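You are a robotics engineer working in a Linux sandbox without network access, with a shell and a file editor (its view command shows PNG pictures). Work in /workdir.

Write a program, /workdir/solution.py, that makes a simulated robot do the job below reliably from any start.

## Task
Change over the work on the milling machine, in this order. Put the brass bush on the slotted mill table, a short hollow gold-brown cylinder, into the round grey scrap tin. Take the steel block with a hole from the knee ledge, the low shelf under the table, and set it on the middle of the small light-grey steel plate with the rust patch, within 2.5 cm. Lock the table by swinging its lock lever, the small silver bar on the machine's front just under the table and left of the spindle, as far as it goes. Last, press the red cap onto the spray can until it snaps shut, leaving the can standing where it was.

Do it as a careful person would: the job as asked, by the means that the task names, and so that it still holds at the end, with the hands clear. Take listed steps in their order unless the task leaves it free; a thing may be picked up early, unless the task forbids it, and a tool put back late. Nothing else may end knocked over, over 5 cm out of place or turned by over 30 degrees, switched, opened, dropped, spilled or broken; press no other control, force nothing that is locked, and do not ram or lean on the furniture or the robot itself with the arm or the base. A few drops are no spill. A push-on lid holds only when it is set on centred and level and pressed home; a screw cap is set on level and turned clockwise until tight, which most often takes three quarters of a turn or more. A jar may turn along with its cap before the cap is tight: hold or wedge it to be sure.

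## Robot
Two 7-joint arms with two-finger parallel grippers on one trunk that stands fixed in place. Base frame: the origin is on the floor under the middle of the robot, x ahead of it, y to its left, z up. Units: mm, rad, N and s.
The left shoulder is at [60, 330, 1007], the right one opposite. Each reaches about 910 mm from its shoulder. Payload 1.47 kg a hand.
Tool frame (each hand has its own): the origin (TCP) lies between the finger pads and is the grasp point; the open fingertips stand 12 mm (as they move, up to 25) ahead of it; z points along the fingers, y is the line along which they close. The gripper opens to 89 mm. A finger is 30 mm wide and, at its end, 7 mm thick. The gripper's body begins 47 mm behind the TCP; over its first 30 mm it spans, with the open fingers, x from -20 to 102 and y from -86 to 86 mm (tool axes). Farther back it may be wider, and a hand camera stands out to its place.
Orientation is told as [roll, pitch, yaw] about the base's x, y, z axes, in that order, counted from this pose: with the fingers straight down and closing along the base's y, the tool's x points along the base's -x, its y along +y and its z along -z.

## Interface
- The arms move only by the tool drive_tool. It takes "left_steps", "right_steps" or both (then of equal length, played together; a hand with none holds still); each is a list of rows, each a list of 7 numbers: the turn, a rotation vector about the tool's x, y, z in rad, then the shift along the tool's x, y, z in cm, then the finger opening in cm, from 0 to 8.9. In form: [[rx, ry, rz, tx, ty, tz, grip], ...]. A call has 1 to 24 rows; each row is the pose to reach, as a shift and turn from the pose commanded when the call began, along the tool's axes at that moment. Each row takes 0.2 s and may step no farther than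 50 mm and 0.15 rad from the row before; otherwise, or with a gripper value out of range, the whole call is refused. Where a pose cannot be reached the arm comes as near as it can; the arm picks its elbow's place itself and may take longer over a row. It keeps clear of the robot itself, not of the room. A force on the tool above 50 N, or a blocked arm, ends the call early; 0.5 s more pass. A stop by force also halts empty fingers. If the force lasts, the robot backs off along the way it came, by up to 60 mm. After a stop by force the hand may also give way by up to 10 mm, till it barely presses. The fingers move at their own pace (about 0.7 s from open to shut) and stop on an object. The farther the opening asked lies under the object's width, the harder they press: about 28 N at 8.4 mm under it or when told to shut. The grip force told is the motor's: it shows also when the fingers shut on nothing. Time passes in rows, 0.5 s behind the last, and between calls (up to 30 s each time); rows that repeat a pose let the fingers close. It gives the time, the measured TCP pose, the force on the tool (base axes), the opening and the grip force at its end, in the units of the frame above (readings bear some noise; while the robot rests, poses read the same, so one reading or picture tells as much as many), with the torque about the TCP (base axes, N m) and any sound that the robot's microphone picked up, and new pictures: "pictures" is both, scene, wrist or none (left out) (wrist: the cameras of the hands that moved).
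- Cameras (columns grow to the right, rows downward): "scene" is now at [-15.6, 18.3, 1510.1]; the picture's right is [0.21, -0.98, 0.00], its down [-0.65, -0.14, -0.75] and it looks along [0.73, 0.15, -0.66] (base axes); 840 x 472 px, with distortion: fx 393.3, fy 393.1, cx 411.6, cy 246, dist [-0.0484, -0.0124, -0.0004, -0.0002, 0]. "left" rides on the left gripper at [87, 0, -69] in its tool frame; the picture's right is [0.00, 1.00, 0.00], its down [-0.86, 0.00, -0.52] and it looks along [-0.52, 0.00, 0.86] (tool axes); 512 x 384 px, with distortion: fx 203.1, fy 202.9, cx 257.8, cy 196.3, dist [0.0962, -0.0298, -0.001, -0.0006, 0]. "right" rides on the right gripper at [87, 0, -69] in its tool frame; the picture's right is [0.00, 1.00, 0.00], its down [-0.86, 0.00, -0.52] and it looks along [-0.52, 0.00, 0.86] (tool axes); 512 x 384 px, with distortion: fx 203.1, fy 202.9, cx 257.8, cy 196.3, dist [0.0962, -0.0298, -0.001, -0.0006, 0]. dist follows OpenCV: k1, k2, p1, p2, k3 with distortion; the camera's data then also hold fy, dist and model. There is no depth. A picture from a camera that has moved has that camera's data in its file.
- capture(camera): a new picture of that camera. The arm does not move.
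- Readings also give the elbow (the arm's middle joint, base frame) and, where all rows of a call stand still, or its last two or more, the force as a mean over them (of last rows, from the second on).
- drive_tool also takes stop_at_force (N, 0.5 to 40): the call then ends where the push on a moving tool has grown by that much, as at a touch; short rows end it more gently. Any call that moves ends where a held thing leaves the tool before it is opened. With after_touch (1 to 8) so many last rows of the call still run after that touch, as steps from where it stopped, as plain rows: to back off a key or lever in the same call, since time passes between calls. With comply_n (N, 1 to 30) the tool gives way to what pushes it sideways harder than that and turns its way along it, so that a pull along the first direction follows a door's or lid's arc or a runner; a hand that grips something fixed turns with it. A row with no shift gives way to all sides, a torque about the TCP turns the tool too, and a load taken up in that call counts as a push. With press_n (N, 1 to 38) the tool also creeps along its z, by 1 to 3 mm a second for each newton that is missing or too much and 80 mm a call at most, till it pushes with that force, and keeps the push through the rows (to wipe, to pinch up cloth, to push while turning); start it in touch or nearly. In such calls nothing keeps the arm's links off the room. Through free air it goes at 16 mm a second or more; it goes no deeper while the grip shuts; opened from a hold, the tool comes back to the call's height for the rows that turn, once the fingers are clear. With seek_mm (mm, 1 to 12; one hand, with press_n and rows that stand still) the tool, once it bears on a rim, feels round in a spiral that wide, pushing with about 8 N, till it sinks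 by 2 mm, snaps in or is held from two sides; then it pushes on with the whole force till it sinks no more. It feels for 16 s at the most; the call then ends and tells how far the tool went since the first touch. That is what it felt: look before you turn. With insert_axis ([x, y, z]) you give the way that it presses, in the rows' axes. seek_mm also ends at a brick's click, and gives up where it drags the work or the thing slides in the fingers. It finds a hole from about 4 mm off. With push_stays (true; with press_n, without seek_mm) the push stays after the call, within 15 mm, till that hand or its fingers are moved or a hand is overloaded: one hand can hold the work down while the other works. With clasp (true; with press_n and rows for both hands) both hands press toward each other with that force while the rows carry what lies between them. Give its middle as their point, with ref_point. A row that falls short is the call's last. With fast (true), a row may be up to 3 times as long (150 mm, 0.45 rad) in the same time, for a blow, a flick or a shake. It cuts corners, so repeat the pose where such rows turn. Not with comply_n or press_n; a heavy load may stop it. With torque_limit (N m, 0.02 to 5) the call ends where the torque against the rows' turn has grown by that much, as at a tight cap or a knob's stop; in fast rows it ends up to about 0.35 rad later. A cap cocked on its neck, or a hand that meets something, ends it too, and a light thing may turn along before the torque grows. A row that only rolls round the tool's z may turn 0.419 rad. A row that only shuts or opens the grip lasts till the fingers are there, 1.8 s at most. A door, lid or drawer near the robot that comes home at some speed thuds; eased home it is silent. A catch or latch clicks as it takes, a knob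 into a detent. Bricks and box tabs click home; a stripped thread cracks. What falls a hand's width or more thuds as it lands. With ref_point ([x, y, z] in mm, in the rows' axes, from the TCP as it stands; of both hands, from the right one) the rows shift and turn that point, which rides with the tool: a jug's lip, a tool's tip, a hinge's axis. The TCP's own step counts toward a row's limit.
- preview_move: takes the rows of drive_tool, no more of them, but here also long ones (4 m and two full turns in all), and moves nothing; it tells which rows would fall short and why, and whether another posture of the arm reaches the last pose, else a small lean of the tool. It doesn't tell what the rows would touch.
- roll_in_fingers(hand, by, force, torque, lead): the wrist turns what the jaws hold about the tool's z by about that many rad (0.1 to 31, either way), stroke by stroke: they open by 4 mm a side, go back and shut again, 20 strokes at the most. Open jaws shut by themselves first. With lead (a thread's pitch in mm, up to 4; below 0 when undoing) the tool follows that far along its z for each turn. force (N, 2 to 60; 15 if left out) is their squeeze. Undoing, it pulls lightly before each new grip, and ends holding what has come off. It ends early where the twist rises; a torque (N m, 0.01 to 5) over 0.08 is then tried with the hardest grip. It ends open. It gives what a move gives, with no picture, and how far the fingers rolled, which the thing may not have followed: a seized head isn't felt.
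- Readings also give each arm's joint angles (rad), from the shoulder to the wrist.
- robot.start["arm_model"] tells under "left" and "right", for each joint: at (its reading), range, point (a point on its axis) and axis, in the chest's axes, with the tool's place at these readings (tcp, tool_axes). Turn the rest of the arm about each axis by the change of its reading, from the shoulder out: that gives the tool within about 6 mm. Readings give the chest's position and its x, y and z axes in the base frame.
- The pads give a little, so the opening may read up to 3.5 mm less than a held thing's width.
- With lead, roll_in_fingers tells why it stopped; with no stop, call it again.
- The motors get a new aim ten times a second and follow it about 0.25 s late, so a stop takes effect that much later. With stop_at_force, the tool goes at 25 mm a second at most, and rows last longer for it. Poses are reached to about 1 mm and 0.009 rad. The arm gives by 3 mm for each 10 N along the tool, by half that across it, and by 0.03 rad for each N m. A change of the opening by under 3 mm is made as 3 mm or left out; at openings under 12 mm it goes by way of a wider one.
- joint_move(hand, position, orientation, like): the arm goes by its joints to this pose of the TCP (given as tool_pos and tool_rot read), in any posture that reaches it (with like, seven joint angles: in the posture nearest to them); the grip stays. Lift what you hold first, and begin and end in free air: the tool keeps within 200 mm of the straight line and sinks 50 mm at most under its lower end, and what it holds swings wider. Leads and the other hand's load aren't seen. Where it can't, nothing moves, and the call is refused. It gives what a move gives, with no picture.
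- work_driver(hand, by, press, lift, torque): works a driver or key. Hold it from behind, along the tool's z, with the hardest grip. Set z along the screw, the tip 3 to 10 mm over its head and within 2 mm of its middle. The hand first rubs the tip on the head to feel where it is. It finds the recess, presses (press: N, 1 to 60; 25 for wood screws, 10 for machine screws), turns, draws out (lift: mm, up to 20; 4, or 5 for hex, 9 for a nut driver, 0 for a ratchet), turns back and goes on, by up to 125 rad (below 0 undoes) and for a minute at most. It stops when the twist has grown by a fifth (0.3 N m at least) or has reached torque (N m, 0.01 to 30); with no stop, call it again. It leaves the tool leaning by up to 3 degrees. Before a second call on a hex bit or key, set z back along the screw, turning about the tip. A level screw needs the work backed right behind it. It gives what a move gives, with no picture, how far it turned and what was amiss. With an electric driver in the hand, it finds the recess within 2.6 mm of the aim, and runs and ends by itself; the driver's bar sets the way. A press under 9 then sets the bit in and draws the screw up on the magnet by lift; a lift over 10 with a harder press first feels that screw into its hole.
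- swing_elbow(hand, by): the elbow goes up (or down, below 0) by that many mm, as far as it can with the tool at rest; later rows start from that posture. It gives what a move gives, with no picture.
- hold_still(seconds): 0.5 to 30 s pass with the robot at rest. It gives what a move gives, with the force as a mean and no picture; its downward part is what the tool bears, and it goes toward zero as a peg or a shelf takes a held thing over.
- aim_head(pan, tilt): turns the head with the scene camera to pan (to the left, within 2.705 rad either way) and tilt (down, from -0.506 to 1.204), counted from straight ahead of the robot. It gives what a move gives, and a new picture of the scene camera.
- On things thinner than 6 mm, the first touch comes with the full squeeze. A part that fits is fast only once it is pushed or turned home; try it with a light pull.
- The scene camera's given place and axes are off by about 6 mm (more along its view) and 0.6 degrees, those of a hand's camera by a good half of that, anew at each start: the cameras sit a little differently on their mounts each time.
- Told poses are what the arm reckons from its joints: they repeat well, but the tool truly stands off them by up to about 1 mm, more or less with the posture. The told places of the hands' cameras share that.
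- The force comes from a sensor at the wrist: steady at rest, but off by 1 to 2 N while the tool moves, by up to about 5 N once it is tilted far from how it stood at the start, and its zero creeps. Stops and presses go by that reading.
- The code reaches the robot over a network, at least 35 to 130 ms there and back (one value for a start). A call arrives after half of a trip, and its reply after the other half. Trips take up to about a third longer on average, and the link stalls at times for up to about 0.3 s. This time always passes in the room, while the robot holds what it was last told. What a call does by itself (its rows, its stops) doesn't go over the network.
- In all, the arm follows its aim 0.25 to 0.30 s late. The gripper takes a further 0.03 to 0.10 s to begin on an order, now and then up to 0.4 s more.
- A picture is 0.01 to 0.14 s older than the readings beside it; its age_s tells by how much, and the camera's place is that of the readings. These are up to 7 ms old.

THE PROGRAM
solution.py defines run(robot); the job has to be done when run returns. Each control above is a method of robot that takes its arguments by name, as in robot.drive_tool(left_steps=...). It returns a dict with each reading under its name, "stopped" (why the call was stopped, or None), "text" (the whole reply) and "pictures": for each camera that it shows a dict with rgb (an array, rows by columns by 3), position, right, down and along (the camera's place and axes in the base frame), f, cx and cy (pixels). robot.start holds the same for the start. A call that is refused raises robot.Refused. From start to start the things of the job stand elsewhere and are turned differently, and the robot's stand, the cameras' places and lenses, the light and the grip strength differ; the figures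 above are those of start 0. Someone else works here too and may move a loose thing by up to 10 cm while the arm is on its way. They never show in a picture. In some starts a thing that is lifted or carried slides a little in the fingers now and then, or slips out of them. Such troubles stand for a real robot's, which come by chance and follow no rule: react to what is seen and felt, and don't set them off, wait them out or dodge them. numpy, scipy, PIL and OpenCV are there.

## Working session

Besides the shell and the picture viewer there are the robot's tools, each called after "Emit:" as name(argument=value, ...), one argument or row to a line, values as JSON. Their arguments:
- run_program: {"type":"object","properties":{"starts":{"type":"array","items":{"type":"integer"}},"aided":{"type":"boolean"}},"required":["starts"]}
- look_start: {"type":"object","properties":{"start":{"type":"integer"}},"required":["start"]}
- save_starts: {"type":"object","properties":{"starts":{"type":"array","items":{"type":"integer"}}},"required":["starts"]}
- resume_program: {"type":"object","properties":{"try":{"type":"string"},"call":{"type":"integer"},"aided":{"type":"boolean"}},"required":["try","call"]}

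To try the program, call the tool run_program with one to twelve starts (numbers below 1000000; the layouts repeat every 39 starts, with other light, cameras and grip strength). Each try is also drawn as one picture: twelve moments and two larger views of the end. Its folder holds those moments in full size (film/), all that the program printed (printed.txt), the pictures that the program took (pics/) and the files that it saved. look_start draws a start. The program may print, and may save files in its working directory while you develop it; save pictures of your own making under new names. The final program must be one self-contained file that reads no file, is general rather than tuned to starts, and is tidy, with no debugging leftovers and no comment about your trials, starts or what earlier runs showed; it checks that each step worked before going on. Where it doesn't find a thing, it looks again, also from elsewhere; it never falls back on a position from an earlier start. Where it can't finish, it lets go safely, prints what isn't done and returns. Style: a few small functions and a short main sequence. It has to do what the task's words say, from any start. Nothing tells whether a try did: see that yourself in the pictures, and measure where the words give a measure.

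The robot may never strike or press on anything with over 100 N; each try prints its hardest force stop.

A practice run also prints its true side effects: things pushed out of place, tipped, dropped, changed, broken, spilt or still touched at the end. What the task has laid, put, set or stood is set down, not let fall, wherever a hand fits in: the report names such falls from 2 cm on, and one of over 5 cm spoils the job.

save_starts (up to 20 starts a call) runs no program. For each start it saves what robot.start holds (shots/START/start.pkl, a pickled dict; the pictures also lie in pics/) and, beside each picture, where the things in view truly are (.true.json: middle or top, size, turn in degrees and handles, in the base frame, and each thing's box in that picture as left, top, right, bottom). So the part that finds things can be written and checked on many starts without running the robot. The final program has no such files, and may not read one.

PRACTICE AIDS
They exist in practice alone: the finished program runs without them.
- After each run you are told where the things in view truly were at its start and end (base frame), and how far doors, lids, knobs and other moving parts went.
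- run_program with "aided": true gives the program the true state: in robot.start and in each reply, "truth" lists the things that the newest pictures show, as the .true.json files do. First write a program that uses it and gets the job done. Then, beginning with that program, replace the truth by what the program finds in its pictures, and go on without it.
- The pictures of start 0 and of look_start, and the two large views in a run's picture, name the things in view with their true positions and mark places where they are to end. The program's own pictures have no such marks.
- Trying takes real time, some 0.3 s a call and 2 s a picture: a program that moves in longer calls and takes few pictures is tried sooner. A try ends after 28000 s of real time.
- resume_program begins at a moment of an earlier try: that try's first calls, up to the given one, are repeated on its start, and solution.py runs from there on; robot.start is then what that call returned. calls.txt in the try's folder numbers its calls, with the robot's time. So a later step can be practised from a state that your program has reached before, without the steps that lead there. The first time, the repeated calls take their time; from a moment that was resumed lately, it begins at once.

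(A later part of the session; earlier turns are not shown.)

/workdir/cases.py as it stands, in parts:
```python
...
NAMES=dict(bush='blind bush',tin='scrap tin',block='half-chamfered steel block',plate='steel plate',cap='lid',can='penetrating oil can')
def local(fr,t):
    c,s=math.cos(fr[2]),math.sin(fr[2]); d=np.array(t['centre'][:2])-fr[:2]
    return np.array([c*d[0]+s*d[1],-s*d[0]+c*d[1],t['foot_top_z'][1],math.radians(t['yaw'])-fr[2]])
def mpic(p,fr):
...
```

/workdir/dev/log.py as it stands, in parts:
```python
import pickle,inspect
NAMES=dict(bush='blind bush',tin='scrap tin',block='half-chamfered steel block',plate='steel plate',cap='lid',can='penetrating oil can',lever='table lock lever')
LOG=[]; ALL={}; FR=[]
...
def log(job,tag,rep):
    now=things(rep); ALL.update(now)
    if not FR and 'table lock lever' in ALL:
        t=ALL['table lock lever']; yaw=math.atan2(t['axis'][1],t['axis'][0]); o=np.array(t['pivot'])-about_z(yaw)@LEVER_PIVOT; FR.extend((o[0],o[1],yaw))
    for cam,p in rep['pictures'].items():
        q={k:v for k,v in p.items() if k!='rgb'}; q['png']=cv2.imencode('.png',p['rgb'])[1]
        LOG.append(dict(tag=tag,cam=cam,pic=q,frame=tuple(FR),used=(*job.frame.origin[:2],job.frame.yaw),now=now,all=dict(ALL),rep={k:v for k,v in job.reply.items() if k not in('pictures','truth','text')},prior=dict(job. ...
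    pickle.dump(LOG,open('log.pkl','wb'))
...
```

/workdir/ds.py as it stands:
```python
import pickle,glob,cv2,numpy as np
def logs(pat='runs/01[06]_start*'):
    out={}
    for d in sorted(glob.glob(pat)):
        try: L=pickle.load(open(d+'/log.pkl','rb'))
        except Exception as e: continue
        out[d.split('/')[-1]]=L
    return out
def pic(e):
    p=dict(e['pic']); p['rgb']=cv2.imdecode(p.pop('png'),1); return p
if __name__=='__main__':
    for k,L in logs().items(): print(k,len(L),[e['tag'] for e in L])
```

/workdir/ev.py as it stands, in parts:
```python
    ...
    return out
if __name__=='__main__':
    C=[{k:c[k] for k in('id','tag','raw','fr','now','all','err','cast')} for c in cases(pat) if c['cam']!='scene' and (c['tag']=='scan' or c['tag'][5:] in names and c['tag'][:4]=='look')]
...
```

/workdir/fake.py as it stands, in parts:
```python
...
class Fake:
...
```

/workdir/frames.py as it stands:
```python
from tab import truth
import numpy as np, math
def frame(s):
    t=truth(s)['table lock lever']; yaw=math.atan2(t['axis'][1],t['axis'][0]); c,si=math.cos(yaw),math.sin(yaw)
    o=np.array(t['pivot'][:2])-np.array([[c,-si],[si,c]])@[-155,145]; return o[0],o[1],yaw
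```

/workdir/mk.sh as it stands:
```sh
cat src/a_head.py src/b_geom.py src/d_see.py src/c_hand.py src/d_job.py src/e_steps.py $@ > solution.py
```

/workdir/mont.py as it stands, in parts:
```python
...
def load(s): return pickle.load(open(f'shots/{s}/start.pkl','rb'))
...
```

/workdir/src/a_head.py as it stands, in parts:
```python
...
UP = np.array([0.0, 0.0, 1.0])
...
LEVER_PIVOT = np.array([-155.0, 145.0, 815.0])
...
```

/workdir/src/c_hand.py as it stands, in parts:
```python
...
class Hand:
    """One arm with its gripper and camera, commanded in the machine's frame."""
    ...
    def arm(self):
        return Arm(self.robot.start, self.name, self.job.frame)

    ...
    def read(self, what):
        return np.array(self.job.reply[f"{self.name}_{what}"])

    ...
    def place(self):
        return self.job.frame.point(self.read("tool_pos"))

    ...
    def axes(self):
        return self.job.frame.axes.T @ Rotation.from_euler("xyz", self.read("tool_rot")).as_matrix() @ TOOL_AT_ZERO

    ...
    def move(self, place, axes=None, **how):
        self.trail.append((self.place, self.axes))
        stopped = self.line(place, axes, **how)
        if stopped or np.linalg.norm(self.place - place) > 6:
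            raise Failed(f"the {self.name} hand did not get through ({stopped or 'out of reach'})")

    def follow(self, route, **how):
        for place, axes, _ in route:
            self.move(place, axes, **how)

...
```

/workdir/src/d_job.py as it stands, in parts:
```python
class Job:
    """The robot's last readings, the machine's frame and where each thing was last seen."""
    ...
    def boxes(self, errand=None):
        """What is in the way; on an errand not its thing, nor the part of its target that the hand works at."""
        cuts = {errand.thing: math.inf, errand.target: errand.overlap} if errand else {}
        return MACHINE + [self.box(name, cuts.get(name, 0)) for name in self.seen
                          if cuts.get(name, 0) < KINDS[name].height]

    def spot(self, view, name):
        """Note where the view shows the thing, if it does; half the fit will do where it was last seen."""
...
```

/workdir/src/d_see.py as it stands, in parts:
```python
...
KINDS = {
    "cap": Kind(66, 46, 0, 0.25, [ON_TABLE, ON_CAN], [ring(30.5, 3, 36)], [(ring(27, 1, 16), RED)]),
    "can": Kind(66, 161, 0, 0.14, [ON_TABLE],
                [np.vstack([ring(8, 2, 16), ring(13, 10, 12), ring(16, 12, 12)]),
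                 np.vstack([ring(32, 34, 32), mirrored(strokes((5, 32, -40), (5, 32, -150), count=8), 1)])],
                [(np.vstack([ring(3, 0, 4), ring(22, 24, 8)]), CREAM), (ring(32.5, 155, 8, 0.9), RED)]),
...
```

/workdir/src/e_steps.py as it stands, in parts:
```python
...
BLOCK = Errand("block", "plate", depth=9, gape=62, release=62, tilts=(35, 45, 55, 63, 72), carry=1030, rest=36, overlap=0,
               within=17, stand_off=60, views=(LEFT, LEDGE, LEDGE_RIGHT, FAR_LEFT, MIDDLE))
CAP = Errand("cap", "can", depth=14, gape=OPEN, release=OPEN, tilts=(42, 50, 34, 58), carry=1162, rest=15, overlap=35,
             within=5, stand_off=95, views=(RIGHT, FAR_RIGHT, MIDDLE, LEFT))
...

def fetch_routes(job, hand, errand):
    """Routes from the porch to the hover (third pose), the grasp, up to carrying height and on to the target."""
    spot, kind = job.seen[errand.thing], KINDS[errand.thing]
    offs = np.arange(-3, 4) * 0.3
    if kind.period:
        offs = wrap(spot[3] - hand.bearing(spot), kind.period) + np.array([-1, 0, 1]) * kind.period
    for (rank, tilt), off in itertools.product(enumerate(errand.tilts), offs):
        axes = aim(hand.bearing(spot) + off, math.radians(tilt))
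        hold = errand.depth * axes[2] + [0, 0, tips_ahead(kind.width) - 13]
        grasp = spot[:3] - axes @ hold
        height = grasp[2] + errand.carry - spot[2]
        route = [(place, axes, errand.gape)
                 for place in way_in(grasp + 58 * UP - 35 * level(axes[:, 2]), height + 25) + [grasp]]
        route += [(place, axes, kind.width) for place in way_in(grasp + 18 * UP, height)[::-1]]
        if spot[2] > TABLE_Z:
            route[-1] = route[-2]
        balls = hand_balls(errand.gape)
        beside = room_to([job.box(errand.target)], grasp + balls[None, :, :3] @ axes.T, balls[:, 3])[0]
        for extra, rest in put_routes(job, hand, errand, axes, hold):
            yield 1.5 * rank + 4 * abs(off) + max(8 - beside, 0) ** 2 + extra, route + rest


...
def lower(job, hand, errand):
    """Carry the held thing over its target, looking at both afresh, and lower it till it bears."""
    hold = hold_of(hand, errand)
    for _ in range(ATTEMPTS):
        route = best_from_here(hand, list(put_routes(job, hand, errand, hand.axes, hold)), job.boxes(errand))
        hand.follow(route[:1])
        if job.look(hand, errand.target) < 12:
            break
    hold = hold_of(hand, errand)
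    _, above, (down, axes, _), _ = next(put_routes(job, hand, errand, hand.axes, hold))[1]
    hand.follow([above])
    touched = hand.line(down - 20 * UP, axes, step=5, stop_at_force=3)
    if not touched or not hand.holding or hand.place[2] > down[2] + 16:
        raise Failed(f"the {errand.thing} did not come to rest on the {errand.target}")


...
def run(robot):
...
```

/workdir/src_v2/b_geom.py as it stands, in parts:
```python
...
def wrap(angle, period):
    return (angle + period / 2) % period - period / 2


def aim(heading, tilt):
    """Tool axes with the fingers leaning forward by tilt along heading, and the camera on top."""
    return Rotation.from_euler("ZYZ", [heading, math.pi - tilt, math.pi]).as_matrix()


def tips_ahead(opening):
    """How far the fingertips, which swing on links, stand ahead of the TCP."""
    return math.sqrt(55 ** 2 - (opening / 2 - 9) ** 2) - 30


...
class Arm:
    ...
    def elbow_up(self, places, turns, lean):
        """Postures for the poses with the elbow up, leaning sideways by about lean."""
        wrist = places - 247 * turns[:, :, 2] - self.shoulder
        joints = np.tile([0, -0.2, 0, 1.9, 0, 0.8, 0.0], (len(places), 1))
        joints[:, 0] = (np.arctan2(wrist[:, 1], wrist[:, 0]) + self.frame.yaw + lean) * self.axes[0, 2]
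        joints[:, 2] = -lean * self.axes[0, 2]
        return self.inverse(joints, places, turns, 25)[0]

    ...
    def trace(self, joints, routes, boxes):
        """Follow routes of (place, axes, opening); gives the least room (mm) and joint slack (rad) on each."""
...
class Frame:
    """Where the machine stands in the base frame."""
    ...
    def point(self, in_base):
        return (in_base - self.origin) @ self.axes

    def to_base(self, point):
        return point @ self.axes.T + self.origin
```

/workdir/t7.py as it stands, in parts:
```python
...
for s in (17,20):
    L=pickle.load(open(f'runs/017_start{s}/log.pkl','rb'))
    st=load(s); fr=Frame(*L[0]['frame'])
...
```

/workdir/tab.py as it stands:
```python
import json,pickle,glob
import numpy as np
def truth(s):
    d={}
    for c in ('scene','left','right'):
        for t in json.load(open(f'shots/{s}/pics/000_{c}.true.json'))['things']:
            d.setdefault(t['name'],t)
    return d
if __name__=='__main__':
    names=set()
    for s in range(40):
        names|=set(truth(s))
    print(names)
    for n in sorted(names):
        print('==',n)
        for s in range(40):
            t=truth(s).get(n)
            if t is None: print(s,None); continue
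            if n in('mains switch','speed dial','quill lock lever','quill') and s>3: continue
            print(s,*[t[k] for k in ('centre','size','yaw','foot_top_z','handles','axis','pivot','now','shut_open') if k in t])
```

```bash
cd /workdir && ls runs/020_start22 && cat runs/020_start22/printed.txt | cut -c1-300 | head; cat dbg.py | head -30
cat > plan.py <<'E'
"offline planning check on the kinematic stand-in: python plan.py '<starts>' [jitter seed]"
import sys,time,io,multiprocessing as mp
exec(''.join(open(f'src/{n}.py').read() for n in('a_head','b_geom','d_see','c_hand','d_job','e_steps')))
from fake import Fake
from frames import frame
from cases import local,NAMES
calibrate=lambda *a:(np.zeros(3),0); View=lambda *a:None; Hand.view=lambda s:s
def find_machine(v): return Frame(*FR),1
def find(hand,kind):
    n=[k for k in KINDS if KINDS[k] is kind][0]; T=TR[n]
    return T.copy(),float(abs(T[1]-hand.place[1])<260 and (T[2]<900)==(hand.place[2]<1000 and hand.place[0]<-180 and hand.place[2]<970) and not(n=='can' and TR['cap'][2]>1100))
def hold_of(h,e): return e.depth*h.axes[2]+[0,0,tips_ahead(KINDS[e.thing].width)-13]
_lower=lower
def lower(job,hand,errand):
    try: _lower(job,hand,errand)
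    except Failed as e:
        if 'come to rest' not in str(e): raise
    hand.move(hand.place+20*UP); job.heard='snap' if errand is CAP else ''
    TR[errand.thing]=TR[errand.target]+[0,0,errand.rest,0]
    print(errand.thing,hand.name[0],'%.0f'%np.degrees(np.arccos(-hand.axes[2,2])),end='; ')
push_home=lambda *a,**k:None
_g=Hand.grip
def g2(s,o): _g(s,o); return 59 if s.place[1]<0 and s.place[2]>900 else 42
Hand.grip=g2
see_lever=lambda h:(LEVER_PIVOT,1.22)
ATTEMPTS=2
_c=costs
def costs(hand,o,j,b):
    p=_c(hand,o,j,b)
    if len(o)>20 and len(o[0][1])>1 and len({tuple(x) for x in j})>1: print('<%s %.0f>'%(hand.name[0],p.min()),end='')
    return p
def setup(s,seed=None):
    global FR,TR
    f=Fake(s); FR=np.array(frame(s)); TR={n:local(FR,f.t[N]) for n,N in NAMES.items()}
    if seed is not None:
        g=np.random.default_rng([seed,s]); TR['block']=np.array([g.uniform(-255,-190),g.uniform(118,150),764,g.uniform(0,7)])
    return f
def one(a):
    out=io.StringIO(); t=time.time(); f=setup(*a); b=TR['block'].copy()
    with contextlib.redirect_stdout(out): run(f)
    return f'{a[0]} ({FR[0]:.0f},{FR[1]:.0f}) blk {b[0]:.0f},{b[1]:.0f},{np.degrees(wrap(b[3],np.pi/2)):.0f}: '+out.getvalue().replace('\n',' | ')+f' {time.time()-t:.0f}s'
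if __name__=='__main__':
    with mp.Pool(2) as P:
        for r in P.imap(one,[(s,int(sys.argv[2]) if len(sys.argv)>2 else None) for s in eval(sys.argv[1])]): print(r,flush=True)
E
export OMP_NUM_THREADS=1; time python plan.py 'range(39)'
```

```text
calls.txt
film
film.png
log.pkl
pics
printed.txt
solution.py
set_block: neither hand has a free way there
set_block: neither hand has a free way there
set_block: neither hand has a free way there
set_block: neither hand has a free way there
Not done: block onto the plate; lock the table; cap onto the can
def explain(hands,options_for,boxes):
    for hand in hands:
        opts=[(p,r,l) for (p,r),l in itertools.product(options_for(hand),(-.7,0,.7))]
        places,turns,_=(np.array(x) for x in zip(*[r[0] for _,r,_ in opts])); q=hand.arm.elbow_up(places,turns,np.array([l for *_,l in opts]))
        n=len(opts[0][1]); res=[hand.arm.trace(q,[r[:k] for _,r,_ in opts],boxes) for k in range(1,n+1)]
        now=hand.read('joint angles'); sw=np.min([hand.arm.room(now+s*(q-now),OPEN,boxes) for s in np.linspace(.15,.85,6)],0)
        sc=[sum((r[0][i]>1)&(r[1][i]>.03) for r in res) for i in range(len(opts))]
        for i in np.argsort(sc)[::-1][:4]:
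            a=opts[i][1][0][1]
            print(hand.name,'tilt %.0f head %.0f lean %.1f swing %.0f'%(np.degrees(np.arccos(-a[2,2])),np.degrees(np.arctan2(a[1,2],a[0,2])),opts[i][2],sw[i]),'room',[int(r[0][i]) for r in res],'slack',[round(float(r[1][i]),2) for r in res])
_bb=begin_best
def begin_best(hands,o,b,**k):
    try: return _bb(hands,o,b,**k)
    except Failed: explain(hands,o,b); raise
0 (725,30) blk -216,140,-25: <l 0><r inf>bush l 15; <l 9><r 15>block l 55; <l inf><r 2>cap r 50; All done. |  9s
1 (725,30) blk -206,144,-45: <l 0><r inf>bush l 15; <l 9><r 5>block r 55; <l inf><r 2>cap r 50; All done. |  8s
2 (725,30) blk -233,135,14: <l 0><r inf>bush l 15; <l 4><r 5>block l 45; <l 5><r 2>cap r 50; All done. |  8s
3 (675,80) blk -200,141,-32: <l 0><r inf>bush l 15; <l 16><r 7>block r 63; <l 5><r 2>cap r 50; All done. |  8s
4 (775,30) blk -233,135,14: <l 2><r inf>bush l 22; <l 4><r 7>block l 45; <l inf><r 2>cap r 50; All done. |  9s
5 (775,30) blk -189,144,-38: <l 0><r inf>bush l 15; <l 9><r 22>block l 72; <l 5><r 3>cap r 50; All done. |  8s
6 (775,30) blk -191,136,2: <l 0><r inf>bush l 15; <l 7><r 8>block l 63; <l inf><r 2>cap r 50; All done. |  9s
7 (569,-527) blk -239,139,8: <l inf><r 2>bush r 15; <l 4><r 5>block r 45; <l inf><r 6>cap r 50; All done. |  10s
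8 (725,30) blk -233,135,14: <l 0><r inf>bush l 15; <l 4><r 7>block l 45; <l 5><r 2>cap r 50; All done. |  8s
9 (725,80) blk -210,143,2: <l 0><r inf>bush l 15; <l 11><r 7>block r 55; <l inf><r 2>cap r 50; All done. |  9s
10 (725,30) blk -233,135,14: <l 0><r inf>bush l 15; <l 4><r 5>block l 45; <l 11><r 3>cap r 50; All done. |  7s
11 (725,80) blk -233,135,14: <l 0><r inf>bush l 15; <l 4><r 8>block l 45; <l inf><r 4>cap r 58; All done. |  9s
12 (725,30) blk -193,140,-27: <l 0><r inf>bush l 15; <l 13><r 26>block l 63; <l inf><r 2>cap r 50; All done. |  9s
13 (725,30) blk -233,135,14: <l 0><r inf>bush l 15; <l 4><r 5>block l 45; <l inf><r 2>cap r 50; All done. |  9s
14 (725,30) blk -183,143,33: <l 0><r inf>bush l 15; <l 17><r 14>block r 72; <l 2><r 4>cap l 50; All done. |  10s
15 (725,30) blk -201,145,15: <l 0><r inf>bush l 15; <l 9><r 7>block r 55; <l 2><r 3>cap r 50; All done. |  10s
16 (725,30) blk -205,142,-9: <l 0><r inf>bush l 15; <l 8><r 8>block l 55; <l 2><r 4>cap l 50; All done. |  10s
17 (675,80) blk -233,135,14: <l 0><r inf>bush l 15; <l 8><r 5>block r 45; <l 4><r 2>cap r 50; All done. |  10s
18 (675,80) blk -220,145,-25: <l 0><r inf>bush l 15; <l 22><r 14>block r 55; <l 2><r 8>cap l 50; All done. |  10s
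19 (675,80) blk -189,144,-33: <l 0><r inf>bush l 15; <l 34><r 26>block r 63; <l 4><r 2>cap r 50; All done. |  10s
20 (534,-491) blk -233,135,14: <l inf><r 3>bush r 30; <l 5><r 5>block r 45; <l inf><r 7>cap r 50; All done. |  13s
21 (725,30) blk -233,135,14: <l 0><r inf>bush l 15; <l 4><r 5>block l 45; <l inf><r 3>cap r 50; All done. |  11s
22 (625,30) blk -184,143,-28: <l 0><r inf>bush l 15; <l inf><r inf>set_block: neither hand has a free way there | <l inf><r inf>set_block: neither hand has a free way there | Not done: block onto the plate; lock the table; cap onto the can |  7s
23 (825,30) blk -246,137,6: <l 2><r inf>bush l 15; <l 4><r 15>block l 45; <l inf><r 3>cap r 50; All done. |  11s
24 (725,80) blk -233,135,14: <l 0><r inf>bush l 15; <l 4><r 5>block l 45; <l 5><r 2>cap r 50; All done. |  9s
25 (725,30) blk -222,147,12: <l 0><r inf>bush l 15; <l 8><r 8>block l 45; <l 7><r 2>cap r 50; All done. |  8s
26 (725,80) blk -233,135,14: <l 0><r inf>bush l 15; <l 6><r 8>block l 45; <l 2><r 2>cap r 50; All done. |  10s
27 (725,30) blk -202,138,10: <l 0><r inf>bush l 15; <l 15><r 8>block r 55; <l inf><r 3>cap r 50; All done. |  10s
28 (725,80) blk -233,135,14: <l 0><r inf>bush l 15; <l 4><r 8>block l 45; <l 2><r 6>cap l 50; All done. |  11s
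29 (725,30) blk -233,135,14: <l 0><r inf>bush l 15; <l 4><r 5>block l 45; <l inf><r 2>cap r 50; All done. |  10s
30 (725,80) blk -233,135,14: <l 0><r inf>bush l 15; <l 4><r 8>block l 45; <l 5><r 2>cap r 50; All done. |  10s
31 (775,80) blk -233,135,14: <l 0><r inf>bush l 15; <l 4><r 10>block l 45; <l inf><r 2>cap r 50; All done. |  10s
32 (675,30) blk -188,139,5: <l 0><r inf>bush l 15; <l 27><r 8>block r 63; <l 35><r 2>cap r 50; All done. |  9s
33 (725,30) blk -190,138,9: <l 0><r inf>bush l 15; <l 22><r 10>block r 63; <l inf><r 2>cap r 50; All done. |  10s
34 (775,30) blk -233,135,14: <l 2><r inf>bush l 22; <l 5><r 10>block l 45; <l 15><r 2>cap r 50; All done. |  10s
35 (775,30) blk -193,138,-6: <l 0><r inf>bush l 15; <l 6><r 9>block l 63; <l inf><r 2>cap r 50; All done. |  11s
36 (725,30) blk -257,141,2: <l 0><r inf>bush l 15; <l 9><r 6>block r 45; <l inf><r 2>cap r 50; All done. |  10s
37 (675,30) blk -233,135,14: <l 0><r inf>bush l 15; <l 5><r 5>block l 45; <l inf><r 2>cap r 50; All done. |  9s
38 (675,30) blk -233,135,14: <l 0><r inf>bush l 15; <l 5><r 5>block l 45; <l 26><r 7>cap r 58; All done. |  9s
real	3m6.128s
user	5m52.653s
sys	0m10.648s
```

```bash
cd /workdir && cat > plx.py <<'E'
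import sys
a=sys.argv[1:]; src=open('plan.py').read().split("if __name__")[0]; exec(src)
def explain(hands,options_for,boxes):
    for hand in hands:
        opts=[(p,r,l) for (p,r),l in itertools.product(options_for(hand),(-.7,0,.7))]
        places,turns,_=(np.array(x) for x in zip(*[r[0] for _,r,_ in opts])); q=hand.arm.elbow_up(places,turns,np.array([l for *_,l in opts]))
        n=len(opts[0][1]); res=[hand.arm.trace(q,[r[:k] for _,r,_ in opts],boxes) for k in range(1,n+1)]
        sc=[sum((r[0][i]>1)*1.+(r[1][i]>.03)*1.1 for r in res) for i in range(len(opts))]; done=set()
        for i in np.argsort(sc)[::-1]:
            a=opts[i][1][0][1]; key='tilt %.0f head %.0f'%(np.degrees(np.arccos(-a[2,2])),np.degrees(np.arctan2(a[1,2],a[0,2])))
            if key in done or len(done)>5: continue
            done.add(key); print(hand.name,key,'lean',opts[i][2],'room',[int(r[0][i]) for r in res],'slack',[round(float(r[1][i]),2) for r in res])
f=setup(int(a[0])); job=Job(f); job.frame=Frame(*FR); job.seen=dict(TR); job.seen['bush']=job.seen['tin']
if len(a)>1: job.seen['block']=np.array([float(a[1]),float(a[2]),764,math.radians(float(a[3]))])
explain(job.hands,lambda h:fetch_routes(job,h,BLOCK),job.boxes(BLOCK))
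E
export OMP_NUM_THREADS=1; python plx.py 22
```

```text
left tilt 72 head 62 lean 0 room [99, 15, 15, 0, 0, 0, 0, 0, 0, 0, 0] slack [0.7, 0.11, 0.11, 0.11, 0.11, 0.05, 0.05, 0.05, 0.05, 0.05, 0.05]
left tilt 63 head 62 lean -0.7 room [100, 13, 12, -2, -2, -2, -2, -2, -2, -2, -2] slack [0.77, 0.34, 0.34, 0.3, 0.3, 0.27, 0.27, 0.27, 0.27, 0.27, 0.27]
left tilt 55 head 62 lean -0.7 room [100, 12, 2, -10, -10, -10, -10, -10, -10, -10, -10] slack [0.83, 0.41, 0.41, 0.38, 0.38, 0.34, 0.34, 0.34, 0.34, 0.34, 0.34]
left tilt 35 head 62 lean 0 room [102, 7, -21, -32, -32, -32, -32, -32, -32, -32, -32] slack [1.01, 0.62, 0.62, 0.52, 0.52, 0.49, 0.49, 0.49, 0.49, 0.49, 0.49]
left tilt 35 head -28 lean 0 room [92, 8, -23, -32, -32, -32, -32, -32, -32, -32, -32] slack [0.44, 0.11, 0.11, 0.11, 0.11, 0.11, 0.11, 0.11, 0.11, 0.11, 0.11]
left tilt 45 head -28 lean -0.7 room [54, 1, 0, -22, -22, -22, -22, -22, -22, -22, -22] slack [0.32, 0.04, 0.04, 0.04, 0.04, 0.04, 0.04, 0.04, 0.04, 0.04, 0.04]
right tilt 72 head 62 lean 0 room [99, 15, 15, -42, -42, -42, -42, -42, -42, -42, -42] slack [0.72, 0.31, 0.27, 0.27, 0.27, 0.27, 0.27, 0.27, 0.27, 0.27, 0.27]
right tilt 55 head 62 lean -0.7 room [100, 12, 2, -10, -10, -10, -10, -16, -24, -24, -24] slack [0.91, 0.21, 0.21, 0.21, 0.21, 0.18, 0.18, 0.18, 0.18, 0.18, 0.18]
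right tilt 35 head 62 lean -0.7 room [102, 7, -21, -32, -32, -32, -32, -32, -32, -32, -32] slack [1.07, 0.87, 0.87, 0.87, 0.87, 0.87, 0.87, 0.87, 0.73, 0.73, 0.62]
right tilt 45 head 62 lean 0.7 room [101, 10, -9, -21, -21, -21, -21, -21, -26, -26, -26] slack [0.91, 0.79, 0.79, 0.78, 0.78, 0.66, 0.66, 0.66, 0.66, 0.66, 0.66]
right tilt 45 head -28 lean 0 room [-28, -28, -28, -28, -28, -28, -28, -28, -28, -28, -28] slack [0.98, 0.77, 0.77, 0.77, 0.77, 0.72, 0.72, 0.72, 0.72, 0.72, 0.72]
right tilt 35 head -28 lean 0 room [-6, -6, -23, -32, -32, -32, -32, -32, -32, -32, -32] slack [0.96, 0.9, 0.9, 0.9, 0.9, 0.85, 0.85, 0.85, 0.78, 0.78, 0.66]
```

```bash
cd /workdir && python - <<'E'
def sub(path,old,new,count=1):
    s=open(path).read(); assert old in s,(path,old[:60]); open(path,'w').write(s.replace(old,new,count))
S='src/e_steps.py'
sub(S,'''def fetch_routes(job, hand, errand):''','''def grasp_headings(hand, spot, period):
    """(Price, heading) for the hand: near its bearing, and square to a thing's sides or so nearly that it will follow."""
    bearing = hand.bearing(spot)
    if not period:
        return [(4 * abs(off), bearing + off) for off in np.arange(-3, 4) * 0.3]
    squares = wrap(spot[3] - bearing, period) + np.array([-1, 0, 1]) * period
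    return [(4 * abs(off + skew) + 40 * abs(skew), bearing + off + skew)
            for off in squares for skew in (0, -0.2, 0.2) if abs(off + skew) < 1.7]


def fetch_routes(job, hand, errand):''')
sub(S,'''    offs = np.arange(-3, 4) * 0.3
    if kind.period:
        offs = wrap(spot[3] - hand.bearing(spot), kind.period) + np.array([-1, 0, 1]) * kind.period
    for (rank, tilt), off in itertools.product(enumerate(errand.tilts), offs):
        axes = aim(hand.bearing(spot) + off, math.radians(tilt))
''','''    for (rank, tilt), (price, heading) in itertools.product(enumerate(errand.tilts), grasp_headings(hand, spot, kind.period)):
        axes = aim(heading, math.radians(tilt))
''')
sub(S,'yield 1.5 * rank + 4 * abs(off) + max(8 - beside, 0) ** 2 + extra','yield 1.5 * rank + price + max(8 - beside, 0) ** 2 + extra')
E
cat > plb.py <<'E'
import sys
a=sys.argv[1:]; exec(open('plan.py').read().split("if __name__")[0])
def one(s):
    f=setup(s); job=Job(f); job.frame=Frame(*FR); job.seen=dict(TR); job.seen['bush']=job.seen['tin']; out=f'start {s} stand {FR.round(1)}\n'
    for x,y in eval(a[1]):
        out+=f'  {x},{y}:'
        for t in (-40,-28,-15,0,15,30,42):
            job.seen['block']=np.array([x,y,764,math.radians(t)]); best=[]
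            for hand in job.hands:
                options, leans = zip(*itertools.product(fetch_routes(job,hand,BLOCK), (-0.7, 0, 0.7)))
                places, turns, _ = (np.array(part) for part in zip(*[route[0] for _, route in options]))
                best.append(_c(hand,options,hand.arm.elbow_up(places, turns, np.array(leans)),job.boxes(BLOCK)).min())
            out+=' %4.0f%s'%(min(best),'lr'[np.argmin(best)])
        out+='\n'
    return out
with mp.Pool(2) as P: print(''.join(P.map(one,eval(a[0]),1)))
E
export OMP_NUM_THREADS=1; time python plb.py '[22,19,23,20]' '[(-180,143),(-200,140),(-255,140),(-235,60)]'
```

```text
start 22 stand [625.  30.   0.]
  -180,143:   35r   46l   39r   14r   11r   10r   19r
  -200,140:   16r   20l   17r    8r    8r    9r   12r
  -255,140:    2r   10r   14r    6r    5r    4r    3r
  -235,60:    2r   10r   15r    8r   11r    9r    6r
start 19 stand [675.  80.   0.]
  -180,143:   18r   28r   69l   20r    9r    9r   17r
  -200,140:    5r    9r   19r   16r    8r    7r    8r
  -255,140:    3r    9r   19r   13r    5r    4r    3r
  -235,60:    8l   12r   18l   13l   11r   10r    5l
start 23 stand [825.  30.   0.]
  -180,143:   13l    9l   11l    8l   11l    9r   13r
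  -200,140:    8l    9l    5l    6l    7l    8l    7l
  -255,140:    3l    3l    6l    3l    4l    5l    4l
  -235,60:    3l    2l    6l    6l   11l    9l    4l
start 20 stand [ 534.1 -491.1   -0.8]
  -180,143:   14l   12l    7l   10l    9l   10l   18l
  -200,140:    7l    7l    6l    5l    7l    8l    8l
  -255,140:    6l    5l    4l    4l    5l    6l    6l
  -235,60:    5l    5l    4l   10r   18r    9l    6l

real	2m32.203s
user	4m9.447s
sys	0m35.570s
```

```bash
cd /workdir && sh mk.sh dev/log.py && cat > chk.py <<'E'
"summary of the logged sightings: python chk.py '<runs glob>'"
import sys,pickle,glob,math,numpy as np,collections
exec(open('src/a_head.py').read()+open('src/b_geom.py').read()+open('src/d_see.py').read())
from cases import NAMES
np.set_printoptions(suppress=True,precision=2,linewidth=170)
S=collections.defaultdict(list); F=collections.defaultdict(list); FE=[]
for d in sorted(glob.glob(sys.argv[1])):
    try: L=pickle.load(open(d+'/log.pkl','rb'))
    except Exception: continue
    k=d.split('/')[-1].replace('start','')
    for i,e in enumerate(L):
        U=Frame(*e['used'])
        for n,p,f in e['found']:
            tag=e['tag'].split()[0]; id=f'{k}:{i}'
            if n=='lever':
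                t=e['all'].get('table lock lever')
                S[tag,n].append((f,id,np.array([*(p[:2]-U.point(np.array(t['pivot']))[:2]),math.degrees(p[3])-t['now']]) if t else np.zeros(3))); continue
            t=e['all'].get(NAMES[n])
            if p is None: continue
            if not e['all']: S[tag,n].append((f,id,np.zeros(3))) if f>KINDS[n].least else F[tag,n].append((f,id)); continue
            err=p[:3]-[*U.point(np.array(t['centre'],float))[:2],t['foot_top_z'][1]] if t else np.full(3,99)
            if np.hypot(*err[:2])<(20 if tag=='scan' else 9): S[tag,n].append((f,id,err))
            else: F[tag,n].append((f,id))
    if L[-1]['frame']: FE.append([*(Frame(*L[-1]['frame']).point(U.to_base(np.array([-177,100,0.])))[:2]-[-177,100]),math.degrees(U.yaw-L[-1]['frame'][2])])
for key in sorted(set(S)|set(F)):
    s=sorted(S[key],key=lambda r:r[0]); E=np.array([r[2] for r in s] or [[0,0,0]])
    print('%-5s %-5s n=%d'%(*key,len(s)),'low',[(round(float(f),2),i) for f,i,_ in s[:2]],'maxerr',abs(E).max(0).round(1),'false',[(round(float(f),2),i) for f,i in sorted(F[key])[::-1][:2]])
if FE: print('frame err max',np.abs(FE).max(0))
E
python chk.py 'runs/020_*'
```

```text
held  block n=6 low [(0.64, '020_21:16'), (0.65, '020_21:18')] maxerr [0.9 1.4 1.4] false []
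held  bush  n=8 low [(0.64, '020_22:10'), (0.67, '020_20:8')] maxerr [1.6 1.8 1.2] false []
held  cap   n=6 low [(0.47, '020_20:23'), (0.47, '020_21:24')] maxerr [3.  2.7 9.8] false []
lever lever n=6 low [(0.75, '020_17:20'), (0.93, '020_21:21')] maxerr [3.2 2.4 4.3] false []
look  block n=3 low [(0.66, '020_20:14'), (0.67, '020_17:14')] maxerr [1.1 1.6 0. ] false []
look  bush  n=5 low [(0.71, '020_20:7'), (0.73, '020_21:7')] maxerr [1.7 1.9 0. ] false []
look  can   n=3 low [(0.33, '020_20:24'), (0.41, '020_21:25')] maxerr [1.2 0.9 1. ] false []
look  cap   n=3 low [(0.47, '020_17:22'), (0.48, '020_20:22')] maxerr [1.9 3.5 1. ] false []
look  plate n=3 low [(0.45, '020_20:16'), (0.46, '020_17:16')] maxerr [1.8 1.6 0. ] false []
look  tin   n=4 low [(0.27, '020_20:9'), (0.33, '020_22:9')] maxerr [1.8 3.5 0. ] false []
scan  block n=10 low [(0.57, '020_22:17'), (0.58, '020_22:15')] maxerr [2.9 4.9 3. ] false [(0.26, '020_22:12'), (0.25, '020_22:14')]
scan  bush  n=8 low [(0.44, '020_20:11'), (0.44, '020_20:6')] maxerr [10.2  7.  12. ] false []
scan  can   n=7 low [(0.26, '020_17:21'), (0.26, '020_17:5')] maxerr [3.4 3.8 1. ] false [(0.08, '020_21:6'), (0.08, '020_20:26')]
scan  cap   n=10 low [(0.35, '020_17:26'), (0.4, '020_20:26')] maxerr [1.8 2.5 1. ] false [(0.09, '020_22:11'), (0.09, '020_22:12')]
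scan  plate n=18 low [(0.34, '020_17:18'), (0.34, '020_21:19')] maxerr [4.1 2.5 0. ] false [(0.18, '020_21:27'), (0.17, '020_21:22')]
scan  tin   n=18 low [(0.42, '020_17:12'), (0.43, '020_17:11')] maxerr [6.3 4.4 0. ] false [(0.26, '020_21:22'), (0.25, '020_21:5')]
frame err max [2.7  3.61 0.9 ]
```

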